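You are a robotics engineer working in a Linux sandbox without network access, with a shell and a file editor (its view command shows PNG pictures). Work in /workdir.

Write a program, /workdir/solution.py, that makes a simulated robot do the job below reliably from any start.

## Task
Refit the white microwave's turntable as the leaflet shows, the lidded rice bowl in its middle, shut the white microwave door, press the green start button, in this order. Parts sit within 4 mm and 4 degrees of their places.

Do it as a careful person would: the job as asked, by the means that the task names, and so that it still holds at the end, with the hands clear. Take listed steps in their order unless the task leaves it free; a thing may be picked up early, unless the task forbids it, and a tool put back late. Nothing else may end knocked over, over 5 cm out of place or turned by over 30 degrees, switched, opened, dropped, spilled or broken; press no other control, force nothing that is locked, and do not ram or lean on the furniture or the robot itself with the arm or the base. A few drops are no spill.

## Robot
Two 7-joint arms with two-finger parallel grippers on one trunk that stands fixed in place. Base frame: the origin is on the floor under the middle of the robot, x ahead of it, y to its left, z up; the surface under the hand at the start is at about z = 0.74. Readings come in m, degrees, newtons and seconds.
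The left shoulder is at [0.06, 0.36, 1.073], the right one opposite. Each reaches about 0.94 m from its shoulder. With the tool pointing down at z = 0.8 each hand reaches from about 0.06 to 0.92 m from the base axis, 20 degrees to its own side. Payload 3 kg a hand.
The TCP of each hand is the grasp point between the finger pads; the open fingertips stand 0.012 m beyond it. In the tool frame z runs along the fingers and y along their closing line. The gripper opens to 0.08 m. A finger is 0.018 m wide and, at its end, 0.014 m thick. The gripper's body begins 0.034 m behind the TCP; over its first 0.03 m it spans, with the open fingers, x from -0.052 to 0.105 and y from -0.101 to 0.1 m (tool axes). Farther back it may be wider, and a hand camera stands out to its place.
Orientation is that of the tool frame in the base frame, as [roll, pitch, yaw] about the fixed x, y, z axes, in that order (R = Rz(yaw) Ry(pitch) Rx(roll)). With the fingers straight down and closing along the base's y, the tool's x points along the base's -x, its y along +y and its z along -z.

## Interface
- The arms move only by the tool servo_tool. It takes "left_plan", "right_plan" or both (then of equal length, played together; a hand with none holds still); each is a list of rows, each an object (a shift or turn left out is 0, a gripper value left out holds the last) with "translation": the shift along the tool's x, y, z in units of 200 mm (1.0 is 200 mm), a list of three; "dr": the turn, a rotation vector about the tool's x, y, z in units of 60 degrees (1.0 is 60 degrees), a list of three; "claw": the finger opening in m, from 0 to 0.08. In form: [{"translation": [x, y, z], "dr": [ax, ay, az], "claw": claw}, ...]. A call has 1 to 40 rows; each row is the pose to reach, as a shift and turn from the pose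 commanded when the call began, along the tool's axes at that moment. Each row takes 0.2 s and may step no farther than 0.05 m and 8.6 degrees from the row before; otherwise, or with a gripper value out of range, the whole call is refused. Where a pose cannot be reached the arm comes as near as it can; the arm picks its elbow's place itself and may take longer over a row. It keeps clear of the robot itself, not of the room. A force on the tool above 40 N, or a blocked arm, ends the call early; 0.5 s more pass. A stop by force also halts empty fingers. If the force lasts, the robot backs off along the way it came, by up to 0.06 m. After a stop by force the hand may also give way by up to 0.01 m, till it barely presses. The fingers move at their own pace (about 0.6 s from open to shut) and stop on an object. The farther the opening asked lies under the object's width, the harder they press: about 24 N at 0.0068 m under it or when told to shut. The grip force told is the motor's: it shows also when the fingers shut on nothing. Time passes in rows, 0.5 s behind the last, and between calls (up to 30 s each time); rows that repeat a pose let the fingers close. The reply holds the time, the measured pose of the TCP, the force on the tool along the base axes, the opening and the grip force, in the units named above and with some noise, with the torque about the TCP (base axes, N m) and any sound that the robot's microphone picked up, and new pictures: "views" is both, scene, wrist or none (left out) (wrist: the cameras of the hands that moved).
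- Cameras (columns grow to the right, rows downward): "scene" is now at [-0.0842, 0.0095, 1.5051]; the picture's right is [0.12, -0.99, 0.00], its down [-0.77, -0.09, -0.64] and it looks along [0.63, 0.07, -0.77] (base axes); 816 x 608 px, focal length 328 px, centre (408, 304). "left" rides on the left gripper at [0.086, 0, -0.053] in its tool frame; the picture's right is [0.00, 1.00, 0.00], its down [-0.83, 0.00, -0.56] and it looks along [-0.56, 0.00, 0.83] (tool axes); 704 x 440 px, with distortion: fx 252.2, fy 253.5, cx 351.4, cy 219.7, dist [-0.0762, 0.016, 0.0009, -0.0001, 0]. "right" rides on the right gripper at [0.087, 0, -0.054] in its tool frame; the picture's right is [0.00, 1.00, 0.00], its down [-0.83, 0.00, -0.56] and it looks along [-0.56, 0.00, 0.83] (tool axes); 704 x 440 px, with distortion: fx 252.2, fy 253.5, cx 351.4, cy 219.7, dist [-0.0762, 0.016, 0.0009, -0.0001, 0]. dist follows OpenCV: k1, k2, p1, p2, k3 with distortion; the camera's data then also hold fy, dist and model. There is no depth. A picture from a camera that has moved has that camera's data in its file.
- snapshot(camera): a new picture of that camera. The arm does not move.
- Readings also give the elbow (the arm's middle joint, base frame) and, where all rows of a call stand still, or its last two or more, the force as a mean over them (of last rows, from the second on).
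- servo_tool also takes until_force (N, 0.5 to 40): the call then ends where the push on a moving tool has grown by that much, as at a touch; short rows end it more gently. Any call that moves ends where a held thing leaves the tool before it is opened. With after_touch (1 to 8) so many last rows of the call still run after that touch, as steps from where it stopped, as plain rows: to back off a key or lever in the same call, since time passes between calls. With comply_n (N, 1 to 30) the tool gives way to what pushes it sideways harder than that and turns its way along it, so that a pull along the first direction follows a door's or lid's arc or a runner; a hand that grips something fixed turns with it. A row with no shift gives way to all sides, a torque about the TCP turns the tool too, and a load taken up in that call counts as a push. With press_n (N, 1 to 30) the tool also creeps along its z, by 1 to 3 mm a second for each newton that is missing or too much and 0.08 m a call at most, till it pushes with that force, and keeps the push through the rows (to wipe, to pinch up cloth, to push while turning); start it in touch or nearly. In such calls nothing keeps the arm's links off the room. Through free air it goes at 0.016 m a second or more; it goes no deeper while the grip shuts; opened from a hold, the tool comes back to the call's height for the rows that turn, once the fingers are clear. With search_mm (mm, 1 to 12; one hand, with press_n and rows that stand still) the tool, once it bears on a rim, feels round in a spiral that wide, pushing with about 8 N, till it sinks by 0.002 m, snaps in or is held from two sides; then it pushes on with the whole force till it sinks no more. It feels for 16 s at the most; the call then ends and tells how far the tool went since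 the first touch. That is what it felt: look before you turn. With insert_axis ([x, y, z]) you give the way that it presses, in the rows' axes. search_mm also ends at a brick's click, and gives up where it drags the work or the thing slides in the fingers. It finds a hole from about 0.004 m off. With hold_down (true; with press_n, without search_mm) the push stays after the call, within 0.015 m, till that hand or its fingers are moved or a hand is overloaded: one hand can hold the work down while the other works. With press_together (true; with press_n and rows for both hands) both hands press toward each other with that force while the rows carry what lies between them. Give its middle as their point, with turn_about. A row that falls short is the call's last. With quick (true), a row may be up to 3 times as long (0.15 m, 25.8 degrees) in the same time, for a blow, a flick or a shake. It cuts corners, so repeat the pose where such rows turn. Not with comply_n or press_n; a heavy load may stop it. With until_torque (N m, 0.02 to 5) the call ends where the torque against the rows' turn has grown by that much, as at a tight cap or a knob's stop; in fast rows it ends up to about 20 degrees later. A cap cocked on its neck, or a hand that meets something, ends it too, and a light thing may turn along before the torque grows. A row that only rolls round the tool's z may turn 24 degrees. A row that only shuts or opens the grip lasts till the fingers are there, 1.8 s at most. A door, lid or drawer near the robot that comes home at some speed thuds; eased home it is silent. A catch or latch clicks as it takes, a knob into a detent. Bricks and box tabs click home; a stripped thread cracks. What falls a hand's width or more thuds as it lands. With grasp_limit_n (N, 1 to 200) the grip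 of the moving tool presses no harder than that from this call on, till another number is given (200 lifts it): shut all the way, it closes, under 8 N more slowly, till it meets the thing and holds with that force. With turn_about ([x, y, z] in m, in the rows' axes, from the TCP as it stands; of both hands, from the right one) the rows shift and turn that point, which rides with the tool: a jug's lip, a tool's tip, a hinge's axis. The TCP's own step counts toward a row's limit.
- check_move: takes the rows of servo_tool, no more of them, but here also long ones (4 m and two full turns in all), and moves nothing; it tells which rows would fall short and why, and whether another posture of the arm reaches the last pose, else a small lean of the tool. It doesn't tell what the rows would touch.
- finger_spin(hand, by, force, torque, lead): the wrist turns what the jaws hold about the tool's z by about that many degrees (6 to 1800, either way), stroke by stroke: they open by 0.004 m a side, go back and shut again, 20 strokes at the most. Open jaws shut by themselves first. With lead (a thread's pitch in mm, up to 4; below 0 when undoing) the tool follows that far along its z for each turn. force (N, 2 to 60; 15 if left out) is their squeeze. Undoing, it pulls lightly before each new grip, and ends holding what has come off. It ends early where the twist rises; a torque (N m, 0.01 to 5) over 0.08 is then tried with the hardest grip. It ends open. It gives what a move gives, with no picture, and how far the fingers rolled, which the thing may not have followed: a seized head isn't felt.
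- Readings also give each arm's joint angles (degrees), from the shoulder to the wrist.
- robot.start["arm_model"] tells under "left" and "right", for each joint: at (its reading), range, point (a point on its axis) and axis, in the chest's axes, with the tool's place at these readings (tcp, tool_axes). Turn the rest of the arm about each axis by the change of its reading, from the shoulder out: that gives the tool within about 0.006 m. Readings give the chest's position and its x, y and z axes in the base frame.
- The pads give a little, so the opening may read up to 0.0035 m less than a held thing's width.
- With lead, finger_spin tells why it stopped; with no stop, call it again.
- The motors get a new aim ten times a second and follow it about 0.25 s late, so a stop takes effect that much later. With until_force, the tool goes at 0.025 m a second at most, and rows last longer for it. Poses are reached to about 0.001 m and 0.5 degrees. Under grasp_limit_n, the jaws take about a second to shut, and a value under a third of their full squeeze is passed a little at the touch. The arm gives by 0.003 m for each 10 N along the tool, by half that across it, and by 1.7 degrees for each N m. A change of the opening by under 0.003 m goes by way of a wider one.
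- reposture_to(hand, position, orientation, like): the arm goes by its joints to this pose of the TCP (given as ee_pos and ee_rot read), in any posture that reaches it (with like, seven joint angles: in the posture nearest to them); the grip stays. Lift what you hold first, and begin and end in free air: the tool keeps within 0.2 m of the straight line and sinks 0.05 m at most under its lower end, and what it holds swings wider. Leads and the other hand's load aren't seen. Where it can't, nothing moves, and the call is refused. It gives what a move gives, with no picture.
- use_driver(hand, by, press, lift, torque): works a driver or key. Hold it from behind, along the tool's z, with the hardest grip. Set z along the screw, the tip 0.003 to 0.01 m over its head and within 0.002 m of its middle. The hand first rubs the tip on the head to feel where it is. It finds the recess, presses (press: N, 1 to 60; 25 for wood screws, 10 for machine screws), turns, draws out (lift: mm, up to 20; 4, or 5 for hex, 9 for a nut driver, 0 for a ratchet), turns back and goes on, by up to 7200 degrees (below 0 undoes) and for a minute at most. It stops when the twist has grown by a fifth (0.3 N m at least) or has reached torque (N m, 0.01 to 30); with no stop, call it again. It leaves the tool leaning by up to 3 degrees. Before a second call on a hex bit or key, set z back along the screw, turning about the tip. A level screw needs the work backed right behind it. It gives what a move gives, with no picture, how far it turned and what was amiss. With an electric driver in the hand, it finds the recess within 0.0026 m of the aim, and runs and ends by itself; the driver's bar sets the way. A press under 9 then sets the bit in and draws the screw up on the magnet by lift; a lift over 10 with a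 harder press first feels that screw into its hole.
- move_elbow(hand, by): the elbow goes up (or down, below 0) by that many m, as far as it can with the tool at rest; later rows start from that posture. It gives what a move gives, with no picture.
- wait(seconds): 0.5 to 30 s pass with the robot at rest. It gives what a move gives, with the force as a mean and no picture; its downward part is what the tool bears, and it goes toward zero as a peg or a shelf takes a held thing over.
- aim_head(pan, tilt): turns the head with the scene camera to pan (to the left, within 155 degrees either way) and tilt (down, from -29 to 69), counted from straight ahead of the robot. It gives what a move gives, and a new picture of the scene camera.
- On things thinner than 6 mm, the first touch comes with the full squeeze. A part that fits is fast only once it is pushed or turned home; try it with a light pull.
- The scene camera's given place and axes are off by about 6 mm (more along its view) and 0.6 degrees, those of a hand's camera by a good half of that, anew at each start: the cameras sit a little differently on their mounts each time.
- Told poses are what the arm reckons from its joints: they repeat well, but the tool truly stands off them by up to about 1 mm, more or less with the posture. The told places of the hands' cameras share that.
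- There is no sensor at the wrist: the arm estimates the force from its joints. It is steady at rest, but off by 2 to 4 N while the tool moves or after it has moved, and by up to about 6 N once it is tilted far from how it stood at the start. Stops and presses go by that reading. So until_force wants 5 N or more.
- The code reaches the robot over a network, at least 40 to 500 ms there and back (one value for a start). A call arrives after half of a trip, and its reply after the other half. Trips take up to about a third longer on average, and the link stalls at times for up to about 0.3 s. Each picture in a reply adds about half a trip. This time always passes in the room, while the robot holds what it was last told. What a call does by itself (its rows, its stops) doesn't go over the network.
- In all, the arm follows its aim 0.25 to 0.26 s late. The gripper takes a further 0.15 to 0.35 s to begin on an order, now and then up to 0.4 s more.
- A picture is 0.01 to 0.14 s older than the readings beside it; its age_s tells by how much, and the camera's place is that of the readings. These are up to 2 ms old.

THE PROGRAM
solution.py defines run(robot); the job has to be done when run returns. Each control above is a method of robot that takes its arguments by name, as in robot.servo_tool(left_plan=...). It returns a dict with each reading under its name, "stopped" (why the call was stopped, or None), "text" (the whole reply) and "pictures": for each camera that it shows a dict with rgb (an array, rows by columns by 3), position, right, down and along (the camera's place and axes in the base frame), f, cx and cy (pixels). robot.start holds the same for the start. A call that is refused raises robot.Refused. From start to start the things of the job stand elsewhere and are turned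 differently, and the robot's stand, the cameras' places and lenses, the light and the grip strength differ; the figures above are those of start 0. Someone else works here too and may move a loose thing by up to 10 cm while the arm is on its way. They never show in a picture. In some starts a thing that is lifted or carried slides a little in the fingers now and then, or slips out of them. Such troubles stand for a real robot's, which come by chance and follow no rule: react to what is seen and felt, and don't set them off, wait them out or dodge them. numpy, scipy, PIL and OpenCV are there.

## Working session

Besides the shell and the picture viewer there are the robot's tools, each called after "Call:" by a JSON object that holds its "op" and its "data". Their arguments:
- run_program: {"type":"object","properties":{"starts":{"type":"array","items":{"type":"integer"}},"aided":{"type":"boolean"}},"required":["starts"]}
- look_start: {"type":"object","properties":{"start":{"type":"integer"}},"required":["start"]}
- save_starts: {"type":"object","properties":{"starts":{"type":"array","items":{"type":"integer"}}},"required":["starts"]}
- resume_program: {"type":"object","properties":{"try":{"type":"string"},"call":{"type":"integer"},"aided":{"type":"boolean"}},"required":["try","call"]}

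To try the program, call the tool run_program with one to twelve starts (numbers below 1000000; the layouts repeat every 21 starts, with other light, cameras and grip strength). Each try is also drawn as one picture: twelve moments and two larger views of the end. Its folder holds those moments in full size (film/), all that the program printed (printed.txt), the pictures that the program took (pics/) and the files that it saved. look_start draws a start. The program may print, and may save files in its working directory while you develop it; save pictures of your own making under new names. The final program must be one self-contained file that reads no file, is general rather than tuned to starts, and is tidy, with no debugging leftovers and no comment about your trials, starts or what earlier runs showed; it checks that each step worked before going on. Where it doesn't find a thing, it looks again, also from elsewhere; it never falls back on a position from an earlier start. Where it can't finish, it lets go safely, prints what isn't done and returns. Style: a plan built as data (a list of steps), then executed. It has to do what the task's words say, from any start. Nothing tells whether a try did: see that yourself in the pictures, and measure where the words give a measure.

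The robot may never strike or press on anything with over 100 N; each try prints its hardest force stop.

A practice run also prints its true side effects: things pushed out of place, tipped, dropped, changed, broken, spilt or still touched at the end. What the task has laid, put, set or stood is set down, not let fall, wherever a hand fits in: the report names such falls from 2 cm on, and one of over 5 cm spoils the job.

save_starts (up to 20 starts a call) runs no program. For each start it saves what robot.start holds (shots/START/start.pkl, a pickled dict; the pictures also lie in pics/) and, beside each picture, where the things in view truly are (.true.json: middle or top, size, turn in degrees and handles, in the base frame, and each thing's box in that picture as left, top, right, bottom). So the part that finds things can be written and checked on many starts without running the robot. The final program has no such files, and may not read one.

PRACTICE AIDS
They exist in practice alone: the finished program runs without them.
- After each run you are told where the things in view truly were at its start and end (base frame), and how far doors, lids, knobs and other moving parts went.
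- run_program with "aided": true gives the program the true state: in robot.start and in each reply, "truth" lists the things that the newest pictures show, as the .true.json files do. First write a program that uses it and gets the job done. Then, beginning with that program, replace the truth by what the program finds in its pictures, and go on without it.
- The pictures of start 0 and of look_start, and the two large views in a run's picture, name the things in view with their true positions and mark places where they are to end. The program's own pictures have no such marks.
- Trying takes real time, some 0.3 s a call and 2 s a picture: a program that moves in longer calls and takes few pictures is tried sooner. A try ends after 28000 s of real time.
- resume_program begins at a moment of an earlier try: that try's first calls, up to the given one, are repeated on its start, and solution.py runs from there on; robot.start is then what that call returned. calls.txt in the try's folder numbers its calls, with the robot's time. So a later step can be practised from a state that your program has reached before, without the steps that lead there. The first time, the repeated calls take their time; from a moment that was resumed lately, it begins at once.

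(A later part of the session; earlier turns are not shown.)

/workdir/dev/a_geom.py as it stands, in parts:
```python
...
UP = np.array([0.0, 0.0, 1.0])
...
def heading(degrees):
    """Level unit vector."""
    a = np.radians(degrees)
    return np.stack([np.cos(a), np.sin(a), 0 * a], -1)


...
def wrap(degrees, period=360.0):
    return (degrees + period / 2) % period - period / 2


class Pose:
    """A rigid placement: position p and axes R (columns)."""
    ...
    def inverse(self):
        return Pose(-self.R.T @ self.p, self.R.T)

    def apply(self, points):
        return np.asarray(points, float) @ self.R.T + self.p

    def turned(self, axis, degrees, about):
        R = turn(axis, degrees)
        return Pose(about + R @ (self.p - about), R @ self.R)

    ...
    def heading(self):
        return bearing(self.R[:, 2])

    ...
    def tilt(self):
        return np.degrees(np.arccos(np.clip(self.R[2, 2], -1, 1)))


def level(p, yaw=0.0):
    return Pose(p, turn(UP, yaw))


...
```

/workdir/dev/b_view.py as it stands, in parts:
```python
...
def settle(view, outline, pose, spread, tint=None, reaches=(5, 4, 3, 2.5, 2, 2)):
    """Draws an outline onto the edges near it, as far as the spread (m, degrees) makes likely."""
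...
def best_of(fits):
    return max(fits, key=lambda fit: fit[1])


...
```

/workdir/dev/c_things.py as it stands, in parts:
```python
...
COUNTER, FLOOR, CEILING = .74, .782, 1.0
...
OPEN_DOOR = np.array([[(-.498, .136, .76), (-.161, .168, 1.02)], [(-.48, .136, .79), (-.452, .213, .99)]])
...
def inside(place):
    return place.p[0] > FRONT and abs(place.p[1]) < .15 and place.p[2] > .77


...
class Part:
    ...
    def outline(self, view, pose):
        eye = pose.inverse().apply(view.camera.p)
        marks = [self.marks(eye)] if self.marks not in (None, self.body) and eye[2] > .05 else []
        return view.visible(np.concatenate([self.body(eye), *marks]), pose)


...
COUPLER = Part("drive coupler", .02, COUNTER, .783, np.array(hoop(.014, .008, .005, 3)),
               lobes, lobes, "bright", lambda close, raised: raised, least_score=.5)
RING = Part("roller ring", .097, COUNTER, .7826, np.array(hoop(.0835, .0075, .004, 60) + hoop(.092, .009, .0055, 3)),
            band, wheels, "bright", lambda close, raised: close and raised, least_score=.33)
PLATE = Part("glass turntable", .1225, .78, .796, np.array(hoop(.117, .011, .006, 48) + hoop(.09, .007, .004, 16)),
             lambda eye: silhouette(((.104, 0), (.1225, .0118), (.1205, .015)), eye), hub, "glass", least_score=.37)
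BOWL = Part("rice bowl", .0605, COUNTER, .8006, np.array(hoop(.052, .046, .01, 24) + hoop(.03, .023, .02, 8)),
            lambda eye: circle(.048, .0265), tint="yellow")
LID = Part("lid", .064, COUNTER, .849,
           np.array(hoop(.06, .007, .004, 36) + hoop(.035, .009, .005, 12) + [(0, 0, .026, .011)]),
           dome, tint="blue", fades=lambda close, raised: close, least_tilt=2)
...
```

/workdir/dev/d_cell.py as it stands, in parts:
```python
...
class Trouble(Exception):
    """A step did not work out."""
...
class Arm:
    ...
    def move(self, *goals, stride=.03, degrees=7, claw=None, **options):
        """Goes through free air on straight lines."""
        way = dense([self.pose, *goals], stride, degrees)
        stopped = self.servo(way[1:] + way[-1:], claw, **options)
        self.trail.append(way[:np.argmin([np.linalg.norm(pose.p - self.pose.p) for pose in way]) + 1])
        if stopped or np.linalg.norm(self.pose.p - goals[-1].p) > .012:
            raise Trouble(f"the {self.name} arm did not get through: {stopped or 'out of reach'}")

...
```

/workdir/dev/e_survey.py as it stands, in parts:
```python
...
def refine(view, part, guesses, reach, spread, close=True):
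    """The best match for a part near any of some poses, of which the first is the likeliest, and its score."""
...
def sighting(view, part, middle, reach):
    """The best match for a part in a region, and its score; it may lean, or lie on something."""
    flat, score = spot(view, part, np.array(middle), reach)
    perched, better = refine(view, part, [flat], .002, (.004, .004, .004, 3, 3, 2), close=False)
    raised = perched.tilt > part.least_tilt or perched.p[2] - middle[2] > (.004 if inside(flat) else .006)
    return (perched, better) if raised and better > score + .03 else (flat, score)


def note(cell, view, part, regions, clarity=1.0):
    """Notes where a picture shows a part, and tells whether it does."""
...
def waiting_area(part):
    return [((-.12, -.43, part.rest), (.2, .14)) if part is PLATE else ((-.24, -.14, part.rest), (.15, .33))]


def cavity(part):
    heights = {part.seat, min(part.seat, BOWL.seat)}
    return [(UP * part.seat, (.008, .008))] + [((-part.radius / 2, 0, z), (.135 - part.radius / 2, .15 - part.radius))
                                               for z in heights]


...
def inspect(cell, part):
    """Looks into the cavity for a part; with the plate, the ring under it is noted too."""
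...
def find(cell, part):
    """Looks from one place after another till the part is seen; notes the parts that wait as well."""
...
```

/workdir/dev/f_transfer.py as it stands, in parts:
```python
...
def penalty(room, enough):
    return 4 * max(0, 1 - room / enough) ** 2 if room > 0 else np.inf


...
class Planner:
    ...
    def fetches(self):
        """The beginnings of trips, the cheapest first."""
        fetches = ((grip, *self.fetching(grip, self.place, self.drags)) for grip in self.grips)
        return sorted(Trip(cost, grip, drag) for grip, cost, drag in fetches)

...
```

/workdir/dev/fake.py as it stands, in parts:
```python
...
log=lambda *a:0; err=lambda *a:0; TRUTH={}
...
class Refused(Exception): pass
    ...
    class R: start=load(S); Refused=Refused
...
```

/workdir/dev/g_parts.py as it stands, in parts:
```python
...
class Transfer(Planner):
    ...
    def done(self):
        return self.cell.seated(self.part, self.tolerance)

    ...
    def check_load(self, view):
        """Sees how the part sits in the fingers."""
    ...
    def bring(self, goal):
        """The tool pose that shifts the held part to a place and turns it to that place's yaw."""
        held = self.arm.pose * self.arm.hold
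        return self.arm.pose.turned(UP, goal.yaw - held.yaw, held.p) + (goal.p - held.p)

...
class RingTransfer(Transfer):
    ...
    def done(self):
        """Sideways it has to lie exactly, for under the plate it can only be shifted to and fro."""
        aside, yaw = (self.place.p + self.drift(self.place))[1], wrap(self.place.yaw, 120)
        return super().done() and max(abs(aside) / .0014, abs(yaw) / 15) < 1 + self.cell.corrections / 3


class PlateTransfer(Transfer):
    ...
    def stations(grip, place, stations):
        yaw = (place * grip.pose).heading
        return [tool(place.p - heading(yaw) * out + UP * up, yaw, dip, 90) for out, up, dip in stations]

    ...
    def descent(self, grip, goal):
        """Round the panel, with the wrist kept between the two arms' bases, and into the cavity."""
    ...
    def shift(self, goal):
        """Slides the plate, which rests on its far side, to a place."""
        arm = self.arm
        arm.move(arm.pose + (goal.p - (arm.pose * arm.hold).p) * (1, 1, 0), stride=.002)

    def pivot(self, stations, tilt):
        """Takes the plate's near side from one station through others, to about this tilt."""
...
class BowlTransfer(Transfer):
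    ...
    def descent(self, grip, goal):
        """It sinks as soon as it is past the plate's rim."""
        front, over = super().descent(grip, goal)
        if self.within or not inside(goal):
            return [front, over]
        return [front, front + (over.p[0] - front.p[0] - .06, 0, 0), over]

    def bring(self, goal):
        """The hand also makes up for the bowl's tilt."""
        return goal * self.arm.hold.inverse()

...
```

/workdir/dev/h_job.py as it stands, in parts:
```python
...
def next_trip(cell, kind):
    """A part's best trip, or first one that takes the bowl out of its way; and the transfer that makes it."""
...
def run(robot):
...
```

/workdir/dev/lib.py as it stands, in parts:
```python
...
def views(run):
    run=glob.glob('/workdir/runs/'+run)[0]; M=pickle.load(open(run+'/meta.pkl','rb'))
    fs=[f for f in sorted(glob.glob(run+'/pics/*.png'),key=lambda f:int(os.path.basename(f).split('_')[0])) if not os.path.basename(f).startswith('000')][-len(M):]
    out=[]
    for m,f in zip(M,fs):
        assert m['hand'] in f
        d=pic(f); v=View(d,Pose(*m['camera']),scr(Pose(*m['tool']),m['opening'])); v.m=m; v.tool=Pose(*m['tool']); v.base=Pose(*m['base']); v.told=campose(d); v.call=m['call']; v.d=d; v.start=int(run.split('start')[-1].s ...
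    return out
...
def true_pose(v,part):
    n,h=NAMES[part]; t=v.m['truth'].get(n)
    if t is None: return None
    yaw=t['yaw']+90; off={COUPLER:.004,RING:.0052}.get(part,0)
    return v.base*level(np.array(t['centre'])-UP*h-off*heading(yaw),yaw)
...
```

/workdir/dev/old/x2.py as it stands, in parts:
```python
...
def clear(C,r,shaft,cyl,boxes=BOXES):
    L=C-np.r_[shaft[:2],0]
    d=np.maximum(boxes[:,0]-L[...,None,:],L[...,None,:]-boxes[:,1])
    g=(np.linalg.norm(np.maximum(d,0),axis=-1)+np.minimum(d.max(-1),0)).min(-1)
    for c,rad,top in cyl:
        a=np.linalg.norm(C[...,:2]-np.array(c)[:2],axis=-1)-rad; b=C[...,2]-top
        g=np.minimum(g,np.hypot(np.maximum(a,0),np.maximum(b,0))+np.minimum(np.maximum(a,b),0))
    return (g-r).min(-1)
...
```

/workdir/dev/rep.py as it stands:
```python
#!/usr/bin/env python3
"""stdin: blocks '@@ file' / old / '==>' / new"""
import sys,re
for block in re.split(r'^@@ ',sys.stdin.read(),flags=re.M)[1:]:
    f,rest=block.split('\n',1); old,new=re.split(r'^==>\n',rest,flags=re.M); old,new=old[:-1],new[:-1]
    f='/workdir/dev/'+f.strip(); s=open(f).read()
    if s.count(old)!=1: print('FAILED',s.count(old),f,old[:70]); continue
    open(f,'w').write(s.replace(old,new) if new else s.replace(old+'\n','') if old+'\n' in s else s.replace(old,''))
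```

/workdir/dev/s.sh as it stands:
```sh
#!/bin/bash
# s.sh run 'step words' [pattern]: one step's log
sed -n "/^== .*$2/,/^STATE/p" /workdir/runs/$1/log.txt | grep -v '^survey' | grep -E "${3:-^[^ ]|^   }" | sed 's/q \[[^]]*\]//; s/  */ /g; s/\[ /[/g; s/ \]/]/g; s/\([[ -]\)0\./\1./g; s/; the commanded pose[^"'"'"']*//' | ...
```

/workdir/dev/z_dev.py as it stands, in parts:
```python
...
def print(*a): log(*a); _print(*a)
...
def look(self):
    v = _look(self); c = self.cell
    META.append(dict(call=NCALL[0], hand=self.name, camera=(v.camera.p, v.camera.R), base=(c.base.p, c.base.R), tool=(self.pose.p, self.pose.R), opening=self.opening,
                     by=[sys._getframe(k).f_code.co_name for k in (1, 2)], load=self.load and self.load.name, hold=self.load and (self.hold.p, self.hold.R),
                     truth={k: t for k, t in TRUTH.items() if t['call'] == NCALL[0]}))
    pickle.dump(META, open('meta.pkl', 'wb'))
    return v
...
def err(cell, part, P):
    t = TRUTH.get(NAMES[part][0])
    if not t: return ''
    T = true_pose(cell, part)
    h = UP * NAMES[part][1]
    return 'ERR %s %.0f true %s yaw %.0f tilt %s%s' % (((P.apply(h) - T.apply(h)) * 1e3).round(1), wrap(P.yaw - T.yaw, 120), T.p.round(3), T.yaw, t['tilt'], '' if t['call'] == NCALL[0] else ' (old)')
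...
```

```bash
cd /workdir/dev; mkdir -p old/v054; cp [a-h]_*.py old/v054/; python3 rep.py <<'E'
@@ c_things.py
FRONT, PANEL, COUNTER_EDGE = -.131, -.163, -.385
==>
FRONT, PANEL, COUNTER_EDGE, COUNTER_SIDE = -.131, -.163, -.385, -.33
@@ c_things.py
    [(COUNTER_EDGE, -.33, 0), (.5, .23, COUNTER)],
==>
    [(COUNTER_EDGE, COUNTER_SIDE, 0), (.5, .23, COUNTER)],
@@ d_cell.py
        self.door = OPEN_DOOR
==>
        self.unsettled = False  # whether the part that went in last has since been seen out of place
        self.door = OPEN_DOOR
@@ e_survey.py
def spot(view, part, middle, reach):
==>
def weighed(view, part, pose, score):
    """A match counts for less where only a scrap of the outline is in sight."""
    return pose, score * min(1, len(part.outline(view, pose)) / 32)


def spot(view, part, middle, reach):
@@ e_survey.py
yaw=(52, 15) if part
==>
yaw=(53, 13.3) if part
@@ e_survey.py
offsets, spread, tint):
==>
offsets, spread, tint, tries=6):
@@ e_survey.py
        fits.append(settle(view, part.outline(view, pose), pose, spread, tint, (3, 2, 2)))
==>
        fits.append(weighed(view, part, *settle(view, part.outline(view, pose), pose, spread, tint, (3, 2, 2))))
@@ e_survey.py
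    perched, better = refine(view, part, [flat], .002, (.004, .004, .004, 3, 3, 2), close=False)
==>
    guesses, doubt = [flat], .002
    if part is PLATE and inside(flat):
        guesses += [level(UP * PLATE.seat, flat.yaw).turned((0, 1, 0), tilt, FAR_WHEEL) for tilt in (3, 5.5)]
        doubt = .014
    perched, better = weighed(view, part, *refine(view, part, guesses, doubt, (.004, .004, .004, 3, 3, 2), False))
@@ c_things.py
SHAFT_TOP = np.array([0, 0, .788])
==>
SHAFT_TOP = np.array([0, 0, .788])
FAR_WHEEL = np.array([.075, 0, .796])
@@ e_survey.py
    if part is PLATE:
        note(cell, view, RING, cavity(RING)[:1], .7 * clarity)
    return
==>
    if part is PLATE and not note(cell, view, RING, cavity(RING)[:1], .7 * clarity) and not laden:
        raise Trouble("the roller ring was not seen in its track")
    return
@@ e_survey.py
        if note(cell, view, part, waiting_area(part) + cavity(part)):
            return
==>
        if note(cell, view, part, waiting_area(part) + cavity(part)):
            if np.linalg.norm(cell.places[part].p[:2]) > .01 or inspect(cell, part):
                return
@@ f_transfer.py
DRAGS = sorted(
==>
def brink(spot):
    """A cost for a spot from which a part that slips could tumble off the counter."""
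    return sum(2 * penalty(margin, .11) for margin in spot.p[:2] - (COUNTER_EDGE, COUNTER_SIDE))


DRAGS = sorted(
E
cat > t54.py <<'E'
from lib import *
import time
for r in sorted(glob.glob('/workdir/runs/054_start7[2367]')+glob.glob('/workdir/runs/054_start8[01]')):
    V=[v for v in views(os.path.basename(r)) if v.m['by'][0]=='look_from']
    for v in V:
        T=true_pose(v,PLATE); B=true_pose(v,BOWL)
        if T is None or not inside(T) or r.endswith('77'): continue
        t0=time.time(); P,s=best_of(sighting(v,PLATE,*g) for g in cavity(PLATE))
        print(r[-2:],v.call,v.m['by'][1],'laden' if B and inside(B) else '','T',(T.p[:2]*1e3).round(),v.m['truth']['small glass turntable']['tilt'],'E',((P.apply(UP*.004)-T.apply(UP*.004))*1e3).round(1),'tilt %.1f yawerr %.0f s %.2f %.1fs'%(P.tilt,wrap(P.yaw-T.yaw,120),s,time.time()-t0)); v.fields.clear()
v=[v for v in views('054_start77') if v.m['by']==['look_from','find']][1]
print([ (P.p,s) for P,s in (sighting(v,COUPLER,*g) for g in waiting_area(COUPLER)+cavity(COUPLER))])
E
time python3 t54.py
```

```text
72 209 inspect  T [-10.  -1.] 6 E [ 1.   2.7 -0.9] tilt 4.5 yawerr -2 s 0.61 0.9s
72 211 inspect  T [-10.  -1.] 6 E [ 0.8  2.3 -0.9] tilt 4.6 yawerr -2 s 0.60 0.7s
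72 239 inspect  T [-2. -5.] 0 E [-0.3  2.6  0.1] tilt 0.0 yawerr 1 s 0.55 0.6s
72 241 inspect  T [-2. -5.] 0 E [-0.3  2.7  0.1] tilt 0.0 yawerr 1 s 0.57 0.6s
72 260 inspect  T [ 1. -1.] 0 E [-0.4  2.8  0.1] tilt 0.0 yawerr 1 s 0.57 0.6s
72 268 inspect  T [ 3. -2.] 0 E [-0.1  3.1  0.1] tilt 0.0 yawerr 1 s 0.56 0.7s
72 276 inspect  T [ 1. -3.] 0 E [1.4 2.8 0.1] tilt 0.0 yawerr 0 s 0.57 0.6s
72 278 find  T [ 1. -3.] 0 E [-1.1  5.   0.1] tilt 0.0 yawerr -0 s 0.49 0.4s
72 302 inspect laden T [ 1. -2.] 0 E [-0.8  2.3  0.1] tilt 0.0 yawerr 46 s 0.46 0.5s
72 308 find laden T [ 1. -2.] 0 E [-0.6  3.7  0.1] tilt 0.0 yawerr 21 s 0.42 0.4s
72 339 inspect laden T [ 1. -2.] 0 E [-1.   2.6  0.1] tilt 0.0 yawerr -35 s 0.45 0.5s
72 341 inspect laden T [ 1. -2.] 0 E [-1.   2.6  0.1] tilt 0.0 yawerr -42 s 0.43 0.6s
73 179 inspect  T [-13.  -3.] 6 E [ 0.6  0.7 -5. ] tilt 0.0 yawerr 42 s 0.36 0.6s
73 181 inspect  T [-13.  -3.] 6 E [ 1.2 -0.   0.4] tilt 4.7 yawerr -0 s 0.63 0.6s
73 189 inspect  T [-13.  -3.] 6 E [ 1.2 -0.6  0.4] tilt 4.7 yawerr -10 s 0.55 0.6s
73 191 find  T [-13.  -3.] 6 E [-0.   0.7  1.5] tilt 5.3 yawerr 58 s 0.46 0.5s
73 202 inspect  T [3. 5.] 4 E [ 0.7  0.4 -0.6] tilt 4.2 yawerr -38 s 0.52 0.6s
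73 221 inspect  T [-5. -1.] 0 E [ 2.   0.7 -0. ] tilt 0.0 yawerr 1 s 0.54 0.6s
73 223 inspect  T [-5. -1.] 0 E [ 2.   0.8 -0. ] tilt 0.0 yawerr 0 s 0.53 0.8s
73 231 inspect  T [ 2. -2.] 0 E [ 0.2  1.  -0. ] tilt 0.0 yawerr -3 s 0.51 0.9s
73 233 find  T [ 2. -2.] 0 E [ 0.5  2.1 -0. ] tilt 0.0 yawerr -4 s 0.48 0.5s
73 257 inspect laden T [ 2. -2.] 0 E [ 1.8  0.9 -0. ] tilt 0.0 yawerr 58 s 0.42 0.7s
73 259 find laden T [ 2. -2.] 0 E [-4.8  0.8 -0. ] tilt 0.0 yawerr -54 s 0.36 0.4s
73 294 inspect laden T [ 1. -2.] 0 E [ 2.7  1.8 -0. ] tilt 0.0 yawerr 52 s 0.38 0.6s
73 296 inspect laden T [ 1. -2.] 0 E [ 2.6  1.7 -0. ] tilt 0.0 yawerr 49 s 0.37 0.6s
73 304 inspect laden T [-1. -2.] 0 E [ 0.2  0.8 -0. ] tilt 0.0 yawerr -56 s 0.39 0.5s
76 205 inspect  T [-7. -3.] 5 E [ 2.2 -0.3  0.8] tilt 5.2 yawerr 1 s 0.51 0.8s
76 207 inspect  T [-7. -3.] 5 E [ 2.1 -0.9  2.8] tilt 4.4 yawerr 7 s 0.45 0.6s
76 226 inspect  T [-5. -2.] 0 E [ 2.9 -0.  -0.1] tilt 0.0 yawerr 0 s 0.51 0.6s
76 228 inspect  T [-5. -2.] 0 E [ 1.3 -0.1 -0.1] tilt 0.0 yawerr 2 s 0.49 0.5s
76 236 inspect  T [ 2. -2.] 0 E [ 2.  -0.5 -0.1] tilt 0.0 yawerr 0 s 0.51 0.6s
76 244 inspect  T [-2. -1.] 0 E [ 3.3  0.2 -0.1] tilt 0.0 yawerr 1 s 0.51 0.6s
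76 246 find  T [-2. -1.] 0 E [ 6.6  3.4 -5.7] tilt 7.1 yawerr 1 s 0.52 0.4s
76 267 find  T [-2. -1.] 0 E [ 5.1  2.  -3. ] tilt 6.7 yawerr -0 s 0.54 0.4s
76 269 find  T [-2. -1.] 0 E [ 2.2  0.4 -0.1] tilt 0.0 yawerr 2 s 0.52 0.4s
76 273 find  T [-2. -1.] 0 E [-33.2   0.7  -0.1] tilt 0.0 yawerr -58 s 0.14 0.4s
76 275 find  T [-2. -1.] 0 E [-1.2 -0.1 -0.1] tilt 0.0 yawerr 6 s 0.34 0.4s
76 277 find  T [-2. -1.] 0 E [-116.3  -27.6   -0.1] tilt 0.0 yawerr 26 s 0.03 0.4s
76 279 inspect  T [-2. -1.] 0 E [ 3.4 -0.1 -0.1] tilt 0.0 yawerr 0 s 0.48 0.6s
76 284 find  T [-2. -1.] 0 E [ 6.6  3.  -4.7] tilt 6.9 yawerr 1 s 0.55 0.4s
76 286 find  T [-2. -1.] 0 E [ 1.4  0.8 -0.1] tilt 0.0 yawerr 35 s 0.49 0.4s
76 291 find  T [-2. -1.] 0 E [-5.4  3.8 -0.1] tilt 0.0 yawerr -30 s 0.31 0.4s
76 293 find  T [-2. -1.] 0 E [ 0.3 -0.2 -0.1] tilt 0.0 yawerr 7 s 0.37 0.4s
76 295 find  T [-2. -1.] 0 E [-115.4  -24.9   -0.1] tilt 0.0 yawerr 39 s 0.04 0.4s
76 297 inspect  T [-2. -1.] 0 E [ 3.3  0.  -0.1] tilt 0.0 yawerr 1 s 0.51 0.6s
76 302 find  T [-2. -1.] 0 E [ 5.8  2.5 -3.9] tilt 6.8 yawerr -1 s 0.56 0.4s
76 304 find  T [-2. -1.] 0 E [ 1.7  0.4 -0.1] tilt 0.0 yawerr 1 s 0.52 0.5s
76 309 find  T [-2. -1.] 0 E [-28.5  12.9  -0.1] tilt 0.0 yawerr 34 s 0.19 0.5s
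76 311 find  T [-2. -1.] 0 E [-0.1 -0.3 -0.1] tilt 0.0 yawerr 0 s 0.37 0.4s
76 313 find  T [-2. -1.] 0 E [-116.7  -28.1   -0.1] tilt 0.0 yawerr 1 s 0.02 0.4s
76 315 inspect  T [-2. -1.] 0 E [ 3.3  0.2 -0.1] tilt 0.0 yawerr 2 s 0.49 0.6s
76 320 find  T [-2. -1.] 0 E [ 2.6  0.2 -0.1] tilt 0.0 yawerr -0 s 0.45 0.4s
76 322 find  T [-2. -1.] 0 E [ 1.4  0.2 -0.1] tilt 0.0 yawerr 4 s 0.50 0.4s
76 327 find  T [-2. -1.] 0 E [-3.3  3.7 -0.1] tilt 0.0 yawerr -33 s 0.37 0.4s
76 329 find  T [-2. -1.] 0 E [-0.2  0.  -0.1] tilt 0.0 yawerr 1 s 0.36 0.4s
76 331 find  T [-2. -1.] 0 E [-50.7 -19.6  -0.1] tilt 0.0 yawerr 55 s 0.01 0.4s
76 336 inspect  T [-2. -1.] 0 E [ 3.4  0.1 -0.1] tilt 0.0 yawerr 1 s 0.49 0.5s
76 341 find  T [-2. -1.] 0 E [ 5.7  2.7 -4. ] tilt 6.8 yawerr 1 s 0.55 0.4s
76 343 find  T [-2. -1.] 0 E [ 1.5  0.4 -0.1] tilt 0.0 yawerr 5 s 0.50 0.4s
76 348 find  T [-2. -1.] 0 E [-3.6  2.9 -0.1] tilt 0.0 yawerr -23 s 0.30 0.4s
76 350 find  T [-2. -1.] 0 E [ 2.2 -0.2 -0.1] tilt 0.0 yawerr -1 s 0.36 0.4s
76 352 find  T [-2. -1.] 0 E [-110.7  -24.1   -0.1] tilt 0.0 yawerr -15 s 0.03 0.4s
76 357 inspect  T [-2. -1.] 0 E [ 3.3  0.  -0.1] tilt 0.0 yawerr 1 s 0.49 0.8s
76 362 find  T [-2. -1.] 0 E [ 2.2  0.4 -0.1] tilt 0.0 yawerr -1 s 0.44 0.4s
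76 364 find  T [-2. -1.] 0 E [ 1.3  0.3 -0.1] tilt 0.0 yawerr 40 s 0.47 0.4s
76 369 find  T [-2. -1.] 0 E [-3.6  2.1 -0.1] tilt 0.0 yawerr 39 s 0.28 0.5s
76 371 find  T [-2. -1.] 0 E [-2.4 -0.4 -0.1] tilt 0.0 yawerr 6 s 0.35 0.5s
76 373 find  T [-2. -1.] 0 E [-112.   -29.2   -0.1] tilt 0.0 yawerr -33 s 0.03 0.5s
76 378 inspect  T [-2. -1.] 0 E [ 3.3  0.2 -0.1] tilt 0.0 yawerr 1 s 0.52 0.6s
76 383 find  T [-2. -1.] 0 E [ 5.6  1.8 -3.2] tilt 6.6 yawerr 0 s 0.56 0.4s
76 385 find  T [-2. -1.] 0 E [ 1.4  0.1 -0.1] tilt 0.0 yawerr 35 s 0.50 0.4s
76 390 find  T [-2. -1.] 0 E [-1.6 -1.5 -0.1] tilt 0.0 yawerr -50 s 0.31 0.4s
76 392 find  T [-2. -1.] 0 E [ 0.2 -0.2 -0.1] tilt 0.0 yawerr -2 s 0.37 0.4s
76 394 find  T [-2. -1.] 0 E [-116.8  -29.2   -0.1] tilt 0.0 yawerr 34 s 0.04 0.4s
76 396 inspect  T [-2. -1.] 0 E [ 3.5  0.2 -0.1] tilt 0.0 yawerr 0 s 0.50 0.6s
80 167 inspect  T [ 0. -1.] 0 E [ 0.5  0.3 -0. ] tilt 0.0 yawerr 1 s 0.54 0.6s
80 169 inspect  T [ 0. -1.] 0 E [ 0.7  0.3 -0. ] tilt 0.0 yawerr -2 s 0.52 0.6s
80 171 find  T [ 0. -1.] 0 E [-0.  -1.7 -0. ] tilt 0.0 yawerr 0 s 0.44 0.6s
80 197 inspect laden T [ 0. -0.] 0 E [ 0.5 -1.  -0. ] tilt 0.0 yawerr -42 s 0.41 0.6s
80 199 find laden T [ 0. -0.] 0 E [-0.  -2.8 -0. ] tilt 0.0 yawerr -19 s 0.40 0.4s
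80 239 inspect laden T [ 0. -1.] 0 E [ 2.4 -0.3 -0. ] tilt 0.0 yawerr 57 s 0.39 0.5s
80 241 inspect laden T [ 0. -1.] 0 E [0.5 0.2 2. ] tilt 4.0 yawerr 32 s 0.43 0.6s
81 166 inspect  T [ 2. -1.] 0 E [-0.4  0.   0. ] tilt 0.0 yawerr -1 s 0.50 0.6s
81 168 inspect  T [ 2. -1.] 0 E [-0.1  0.1  0. ] tilt 0.0 yawerr -1 s 0.50 0.6s
81 170 find  T [ 2. -1.] 0 E [-1.9  0.5  0. ] tilt 0.0 yawerr 0 s 0.45 0.5s
81 194 inspect laden T [ 2. -1.] 0 E [ 1.4 -0.4  0. ] tilt 0.0 yawerr 30 s 0.44 0.5s
81 199 find laden T [ 2. -1.] 0 E [-5.9 -1.2  0. ] tilt 0.0 yawerr 23 s 0.40 0.4s
81 233 inspect laden T [ 2. -1.] 0 E [-0.2  0.8  1.7] tilt 4.0 yawerr 50 s 0.46 0.5s
81 235 inspect laden T [ 2. -1.] 0 E [0.3 0.4 1.8] tilt 4.2 yawerr 42 s 0.44 0.5s
[(array([-0.3592, -0.0287,  0.74  ]), np.float64(0.7451055894295374)), (array([-0.0026, -0.0023,  0.783 ]), np.float32(0.23251279)), (array([-0.1194, -0.0176,  0.783 ]), np.float32(0.28151885))]
real	0m59.380s
user	0m58.438s
sys	0m0.913s
```

```bash
cd /workdir/dev; python3 rep.py <<'E'
@@ f_transfer.py
        onward = sorted((entry for entry in onward if entry[0]), key=lambda entry: entry[0][0])
==>
        onward = sorted((entry for entry in onward if entry[0]), key=lambda entry: entry[0][0].cost + brink(entry[1]))
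@@ f_transfer.py
        trips, spots = [], sorted(spots, key=lambda entry: entry[0])[:5]
        for fetch, (onward, spot), yaw in product(self.fetches()[:8], spots, range(0, 360, 120 if self.part.marks else 20)):
==>
        spots = sorted(((cost + brink(spot), spot) for cost, spot in spots), key=lambda entry: entry[0])[:5]
        trips, yaws = [], range(0, 360, 120 if self.part.marks else 20)
        for fetch, (onward, spot), yaw in product(self.fetches()[:8], spots, yaws):
@@ g_parts.py
        arm.grip(max(arm.opening, self.grip.opening))
==>
        arm.grip(max(arm.opening, self.opening))
@@ g_parts.py
    def lost(self):
==>
    @property
    def opening(self):
        return self.grip.opening

    def lost(self):
@@ g_parts.py
        arm.grip(grip.opening)
==>
        arm.grip(self.opening)
@@ g_parts.py
        arm.grip(.02 if self.within else .08)
==>
        arm.grip(self.opening)
@@ g_parts.py
    def take(self, place, drag):
        arm, grip = self.arm, self.grip
        _, near, under
==>
    @property
    def opening(self):
        return .02 if self.within else .08

    def take(self, place, drag):
        arm, grip, place = self.arm, self.grip, Pose(place.p, self.place.R)
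        _, near, under
@@ g_parts.py
 and not inside(seen):
==>
 and seen.p[0] < FRONT + .02:
@@ g_parts.py
        self.arm.move(self.bring(goal + UP * self.hover), stride=.02)
        view = self.arm.look()
==>
        here, over = self.arm.pose, self.bring(goal + UP * self.hover)
        self.arm.move(*[here + UP * max(over.p[2] - here.p[2], 0)] * 2, over, stride=.02)
        view = self.arm.look()
@@ g_parts.py
        if not self.within:
            self.arm.move(*self.descent(self.held, goal)[:-1], stride=.02, degrees=4)
            self.arm.grip(0, 16)
            self.pivot(self.LAY[:1], 13)
            self.shift(goal + self.SHORT)
            self.pivot(self.LAY[:-2], 7)
==>
        if self.within:
            return
        arm = self.arm
        arm.move(*self.descent(self.held, goal)[:-1], stride=.02, degrees=4)
        arm.grip(0, 16)
        self.pivot(self.LAY[:1], 13)
        self.temper()
        self.shift(goal + self.SHORT)
        self.check_ring(self.pivot(self.LAY[:-2], 7))
        self.shorten_grip()

    def temper(self):
        """Seen edge-on, the plate's place is less sure than its droop, which grows with the depth of the grip."""
        arm, seen = self.arm, self.arm.pose * self.arm.hold
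        stray = (seen.p - arm.pose.p - heading(arm.pose.heading) * (.106 - .0006 * seen.tilt)) * (1, 1, 0)
        arm.hold = arm.pose.inverse() * (seen + (np.clip(stray, -.0015, .0015) - stray))

    def check_ring(self, view):
        ring, score = refine(view, RING, [self.cell.places[RING]], .024, (.003, .003, 0, 0, 0, 2))
        log('   ring', ring.p, round(float(score), 2), err(self.cell, RING, ring))
        if score < .2 or np.linalg.norm(ring.p[:2] - (.004, 0)) > .014:
            self.cell.unsettled = True
            raise Trouble("the roller ring has left its track")

    def shorten_grip(self):
        """Fingers that reach too far under the plate would drag it out; it rests on the coupler while they draw back."""
        arm, plate = self.arm, self.arm.pose * self.arm.hold
        excess = self.LAY[-3][0] - np.linalg.norm((plate.p - arm.pose.p)[:2])
        log('   excess', round(excess, 4))
        if excess > .004:
            arm.move(arm.pose + UP * -.006, stride=.002, claw=.02)
            arm.move(arm.pose + heading(arm.pose.heading) * -excess, stride=.003)
            arm.move(arm.pose + UP * .006, stride=.002, claw=0)
            arm.hold = arm.pose.inverse() * plate
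            self.check_load(arm.look())
@@ g_parts.py
        """Takes the plate's near side from one station through others, to about this tilt."""
==>
        """Takes the plate's near side from one station through others, to about this tilt; gives a picture."""
@@ g_parts.py
        first, *rest = self.stations(self.grip, level(UP * PLATE.seat, arm.pose.heading - self.grip.pose.heading), stations)
==>
        seat = level(UP * PLATE.seat, arm.pose.heading - self.grip.pose.heading)
        first, *rest = self.stations(self.grip, seat, stations)
@@ g_parts.py
if rest else plate)
        self.check_load(arm.look())
==>
if rest else plate)
        self.check_load(view := arm.look())
        return view
@@ g_parts.py
        return (seen.p - bowl.p) * (1, 1, 0) * (score > .42)
==>
        if score < .25 or np.linalg.norm(seen.p[:2]) > .007:
            self.cell.unsettled = True
            raise Trouble("the rice bowl has left the middle")
        return (seen.p - bowl.p) * (1, 1, 0) * (score > .42)
@@ g_parts.py
        """Under the roof the wrist has no room to rise."""
        pose = super().bring(goal)
        return pose + UP * min(LID.seat + self.hover + self.grip.pose.p[2] - pose.p[2], 0)
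==>
        """Under the roof the wrist has no room to rise, so the hand flattens to lift a lid that has sunk."""
        pose = super().bring(goal)
        lifted = pose.p[2] - (LID.seat + self.hover + self.grip.pose.p[2])
        return pose.turned(pose.R[:, 1], self.LOW - 400 * np.clip(lifted, 0, .012) - pose.dip, goal.p)
@@ g_parts.py
            arm.hold = swing[-1].inverse() * swing[0] * arm.hold
==>
            arm.hold, self.leeway = swing[-1].inverse() * swing[0] * arm.hold, .013
@@ h_job.py
def fit(kind):
    """The step that brings a part to its seat and looks whether it sits there."""
    part = kind.part

    def act(cell, attempt):
        find(cell, part)
        if kind(cell).done():
            return True
        transfer, trip = next_trip(cell, kind)
        transfer.run(trip)
        return inside(trip.goal) and inspect(cell, part) and kind(cell).done()

    return act
==>
def bring_home(cell, kind):
    """Makes one trip with a part, and looks whether it then sits where it belongs."""
    find(cell, kind.part)
    if kind(cell).done():
        return True
    transfer, trip = next_trip(cell, kind)
    transfer.run(trip)
    return inside(trip.goal) and inspect(cell, kind.part) and kind(cell).done()


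def fit(kind, onto=None):
    """The step that fits a part; should that upset the part under it, that one is fitted again first."""

    def act(cell, attempt):
        cell.unsettled = cell.unsettled and not bring_home(cell, onto)
        return not cell.unsettled and bring_home(cell, kind)

    return act
@@ h_job.py
fit(PlateTransfer), 6)
==>
fit(PlateTransfer, onto=RingTransfer), 12)
@@ h_job.py
fit(LidTransfer), 10)
==>
fit(LidTransfer, onto=BowlTransfer), 12)
E
grep -h '^   ref.*ERR' ../runs/04[89]*/log.txt ../runs/054*/log.txt | python3 -c "
import sys,re,numpy as np
o=[]
for l in sys.stdin:
    n=[float(x) for x in re.findall(r'-?\d+\.?\d*(?:e-?\d+)?',l)]; o.append(round(float(np.linalg.norm(np.array(n[8:10])*1e3+n[4:6])),1))
print(sorted(o))"; ./s.sh 054_start77 "lid on" | head -40; cat fake.py
```

```text
[0.5, 0.6, 0.8, 0.9, 0.9, 0.9, 0.9, 1.0, 1.0, 1.0, 1.1, 1.2, 1.3, 1.3, 1.4, 1.4, 1.6, 1.6, 1.6, 1.7, 1.9, 2.0, 2.0, 2.0, 2.2, 2.2, 2.3, 2.4, 2.5, 2.7, 2.7, 2.8, 3.7, 3.9, 4.3, 4.5, 4.5, 4.9, 5.2, 7.5, 7.6]
== put the lid on the bowl
trip right h45 d47 w .021 drag [-.02 .] to [-.002 -. .849] -50 cost 5.6 1s
confirm [.0023 . .] .83 ERR [.6 .9 .1] -2 true [-.221 -.281 .74] yaw 2 tilt 0
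confirm [.0011 .0002 .] .75 ERR [.8 1.1 .1] -3 true [-.221 -.281 .74] yaw 2 tilt 0
load [-.0005 -.0006 .0003] tilt .9 .72 ERR [.1 1. .2] -4 true [-.271 -.282 .833] yaw 2 tilt 0
load [.0001 -.0002 -.0001] tilt 1.3 .81 ERR [.6 .8 .1] -3 true [-.177 .001 .977] yaw -47 tilt 0
load [-.0003 -.0001 .0009] tilt 1.3 .86 ERR [.1 1. 1.7] -4 true [-.177 .002 .957] yaw -46 tilt 1
load [.0002 -.0004 .0003] tilt 1.3 .94 ERR [.1 .4 2.2] -3 true [-.136 . .86] yaw -46 tilt 1
load [-.0003 .0004 -.0017] tilt 1.3 .92 ERR [.3 .5 1.1] -6 true [-.002 -.001 .857] yaw -44 tilt 1
 ref [.0008 -.001 .0021] .6 ERR [-. -.8 2.3] 3 true [-.001 -. .8] yaw -3 tilt 2
inspect lid [-.0016 -.0024 .8467] 0 .78 ERR [1.2 .2 -2.2] 45 true [-.003 -.003 .849] yaw -45 tilt 2
inspect lid [-.0016 -.0024 .8468] 0 .78 ERR [1.2 .2 -2.1] 45 true [-.003 -.003 .849] yaw -45 tilt 2
trip right h0 d22 w .021 drag [. .] to [-.002 -. .849] 0 cost 6.1 0s
confirm [-.0051 .0069 .] .38 ERR [-3.9 6.7 -2.1] 45 true [-.003 -.003 .849] yaw -45 tilt 2
confirm [-.0015 .0032 .] .44 ERR [-.5 3.3 -2.1] 45 true [-.003 -.003 .849] yaw -45 tilt 2
load [.0005 .0013 .0034] tilt 2.4 .93 ERR [.7 1.3 1.8] 45 true [-.003 -.003 .862] yaw -45 tilt 2
load [.0002 . -.0001] tilt 2.4 .92 ERR [-.1 1.1 1.6] 45 true [-.002 -.002 .859] yaw -45 tilt 2
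load [-. . -.] tilt 2.4 .92 ERR [.2 1.1 1.4] 45 true [-.002 -.001 .858] yaw -45 tilt 2
 ref [-.0004 -.0017 .002] .63 ERR [-.2 -.5 2.2] 3 true [-.002 -.001 .8] yaw -3 tilt 2
inspect lid [-.002 -.0028 .8469] 0 .78 ERR [.8 -.1 -2.] 46 true [-.003 -.003 .849] yaw -46 tilt 2
inspect lid [-.0022 -.003 .8466] 0 .78 ERR [.6 -.4 -2.3] 46 true [-.003 -.003 .849] yaw -46 tilt 2
trip right h0 d22 w .021 drag [. .] to [-.002 -. .849] 0 cost 6.1 0s
confirm [-.0055 .0067 .] .41 ERR [-5. 5.9 -2.3] 46 true [-.003 -.003 .849] yaw -46 tilt 2
confirm [-.0019 .0036 .] .42 ERR [-1.6 3.1 -2.3] 46 true [-.003 -.003 .849] yaw -46 tilt 2
load [.0111 .0066 -.0002] tilt 7.4 .59 ERR [9.2 6.5 -2.8] 47 true [-.003 -.003 .862] yaw -46 tilt 2
load [-.0024 .0002 .0003] tilt 6.1 .45 ERR [7.7 6.5 -2.1] 48 true [-.014 -.006 .863] yaw -47 tilt 2
load [.0002 .0001 .0003] tilt 6.2 .42 ERR [7.8 7.2 -1.9] 47 true [-.011 -.006 .862] yaw -47 tilt 2
 ref [.0018 -.0047 .0023] .5 ERR [3. -2.5 2.5] 4 true [-.003 -.002 .8] yaw -4 tilt 2
inspect lid [-.0084 -.0117 .8522] 0 .77 ERR [.6 -.4 -1.8] 47 true [-.008 -.01 .854] yaw -47 tilt 4
inspect lid [-.0084 -.0116 .8521] 0 .77 ERR [.6 -.3 -1.8] 47 true [-.008 -.01 .854] yaw -47 tilt 4
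trip right h0 d22 w .021 drag [. .] to [-.002 -. .849] 0 cost 6.5 0s
confirm [-.0026 -.0011 .] .36 ERR [-1.4 -.9 -1.9] 47 true [-.008 -.01 .854] yaw -47 tilt 4
confirm [-.0048 -.0041 .] .47 ERR [-3.7 -4. -1.9] 46 true [-.008 -.01 .854] yaw -47 tilt 4
load [-.0069 .007 .0001] tilt 2.0 .69 ERR [-6.6 8.1 -2.3] 46 true [-.008 -.011 .862] yaw -47 tilt 3
load [-.0021 .0023 -.0002] tilt 1.3 .76 ERR [-8.1 10. -2.7] 47 true [.004 -.007 .863] yaw -46 tilt 3
load [-.0017 .0018 -.0002] tilt 1.2 .77 ERR [-10. 11.9 -2.] 49 true [.006 -.01 .861] yaw -47 tilt 3
 ref [-.0015 -.0029 .0015] .6 ERR [-.3 .3 1.7] 3 true [-.003 -.003 .8] yaw -3 tilt 2
inspect lid [.0049 -.0182 .8533] 0 .78 ERR [.3 . -1.8] 51 true [.003 -.016 .855] yaw -51 tilt 9
inspect lid [.0049 -.0184 .8532] 0 .78 ERR [.4 -.1 -1.9] 51 true [.003 -.016 .855] yaw -51 tilt 9
trip right h0 d22 w .021 drag [. .] to [-.002 -. .849] 0 cost 9.7 1s
"""kinematic dry runs with random disturbances: fake.py first last"""
exec(open('/workdir/dev/lib.py').read())
import time,traceback
log=lambda *a:0; err=lambda *a:0; TRUTH={}
W={}; EV={}; OUT=[]
class Refused(Exception): pass
def setq(a,q):
    P=a.cell.base.inverse()*a.chain.pose(q); r=a.cell.readings
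    r[a.name+'_joint angles']=q; r[a.name+'_ee_pos']=P.p; r[a.name+'_ee_rot']=Rotation.from_matrix(P.R).as_euler('xyz',degrees=True)
def servo(a,poses,claws=None,**o):
    Q=a.posture[None]; ob=a.cell.obstacles(PARTS); g=9
    if 'until_force' in o and sys._getframe(2).f_code.co_name=='shut_door':
        poses=[Pose((PANEL-.012,*a.pose.p[1:]),a.pose.R)]; stop='met'
    else: stop=None
    for P in poses:
        for _ in range(4): Q=np.clip(a.chain.approach(Q,P,1)[0],a.chain.low,a.chain.high)
        g=min(g,ob.gap(a.chain.links(Q))[0])
    if g<-.003: OUT.append('links %.0fmm in %s'%(g*1e3,sys._getframe(2).f_code.co_name))
    setq(a,Q[0]); a.cell.sounds.append('click snap')
    if claws is not None and not (a.load and np.max(claws)==0): a.cell.readings[a.name+'_opening']=float(np.ravel(claws)[-1])
    return stop
def call(c,control,**k):
    a=getattr(c,k['hand']); setq(a,np.array(k['like']))
    if a.load: HI[a.load.name[-4:]]=max(HI.get(a.load.name[-4:],0),round(float(a.pose.p[2]),2))
    return {'stopped':None}
HI={}
Arm.servo=servo; Cell.call=call; Arm.look=lambda a:None
def note(cell,view,part,regions,clarity=1): cell.places[part]=W[part]; return True
def refine(view,part,g,*a,**k): return g[0],.8
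def spot(view,part,m,r): return W[part],.8
def spot_shaft(v): return np.zeros(3)
def calibrate_camera(a): OUT.clear()
def search(v,o,P,*a,**k): return (Pose(shaft(S)) if P.p[0]>.5 else P),.9
def free(p,P):
    ob=Obstacles(np.concatenate([FURNITURE,OPEN_DOOR]),np.empty((0,4)),np.concatenate([placed(q.balls,W[q]) for q in PARTS if q is not p]))
    ok=all(np.linalg.norm((P.p-W[q].p)[:2])>p.radius+q.radius for q in PARTS if q is not p)
    return ok and ob.gap_along(p.balls+(0,0,.015,.005),[P])>0 and -.385+p.radius*.7<P.p[0]<-.15-p.radius and -.33<P.p[1]<(.16 if p is RING else .13)
def shove(p,lo,hi):
    for _ in range(50):
        P=W[p]+heading(rng.uniform(0,360))*rng.uniform(lo,hi)
        if free(p,P): W[p]=P; OUT.append('(%s to %s)'%(p.name[-4:],P.p[:2].round(3))); return
def contrast(*a): return np.array([float(UPT[0])])
UPT=[0]
_deliver=CouplerFlip.deliver
def deliver(t,g): _deliver(t,g); UPT[0]=0; OUT.append('(flipped %s)'%t.arm.name)
CouplerFlip.deliver=deliver
_roomiest=roomiest
def roomiest(c,ways):
    a,w=_roomiest(c,ways)
    if sys._getframe(1).f_code.co_name=='dislodge':
        d=w[2].p-w[1].p; W[RING]=W[RING]+d*(1-.02/np.linalg.norm(d)); OUT.append('(raked %s %s)'%(a.name,W[RING].p[:2].round(3)))
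    return a,w
def confirm(t,view,place):
    if EV.pop(('move',t.part),0): shove(t.part,.03,.1)
    if np.linalg.norm(W[t.part].p-place.p)>.012: raise Trouble('.')
    return place
_pick,_put=Transfer.pick_up,Transfer.put_down
def pick(t,h): t.cell.readings[t.arm.name+'_opening']=t.grip.width; _pick(t,h)
def put(t):
    _put(t); P=t.cell.places[t.part]
    if inside(P):
        P=level(t.cell.seat_of(t.part),P.yaw+(rng.normal()*4 if t.part is not PLATE else 10))
        if EV.pop(('off',t.part),0): P=P+{RING:heading(rng.uniform(0,360))*.005,PLATE:np.array([-.005,0,.006]),BOWL:heading(rng.uniform(0,360))*.006,LID:np.array([-.003,0,.004]),COUPLER:heading(rng.uniform(0,360))*.01}[t.part]; OUT.append('(%s off)'%t.part.name[-4:])
        elif t.part is PLATE: P=P+(.004,0,0)
    else: P=level((*P.p[:2],t.part.rest),P.yaw)
    W[t.part]=level(P.p,wrap(P.yaw,120) if t.part.marks else 0)
    if t.part is LID and rng.random()<.5: W[PLATE]=W[PLATE]+(.005,0,0)
Transfer.confirm,Transfer.pick_up,Transfer.put_down=confirm,pick,put
_nudge=nudge_plate
def nudge_plate(c,s): _nudge(c,s); W[PLATE]=level(UP*PLATE.seat,W[PLATE].yaw)
_print=print
def print(*a):
    s=' '.join(a)
    if s[-1]!='.':
        OUT.append(s)
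        c=sys._getframe(1).f_locals.get('cell'); e=sys.exc_info()[2]
        if e: OUT.append('@'+'>'.join(f.name for f in traceback.extract_tb(e)[2:]))
def once(n):
    global S,rng
    S=n%21; rng=np.random.default_rng(n); OUT.clear(); EV.clear(); W.clear(); t0=time.time()
    W.update({p:level(P.p,wrap(P.yaw,120) if p.marks else 0) for p,P in offline(S).places.items()})
    EV['move',[COUPLER,COUPLER,RING,BOWL,LID][rng.integers(5)]]=1
    for p,pr in ((RING,.6),(PLATE,.2),(BOWL,.3),(LID,.3),(COUPLER,.1)): EV['off',p]=rng.random()<pr
    UPT[0]=n%3==0; HI.clear()
    if n%4==1: shove(RING,.06,.1)
    class R: start=load(S); Refused=Refused
    try: run(R)
    except Exception: OUT.append('CRASH '+traceback.format_exc()[-400:])
    _print(n,'L%d %.0fs'%(S,time.time()-t0),' | '.join(OUT),HI,flush=True)
if __name__=='__main__':
    for n in (range(int(sys.argv[1]),int(sys.argv[2])) if len(sys.argv)>2 else map(int,sys.argv[1].split(','))): once(n)
```

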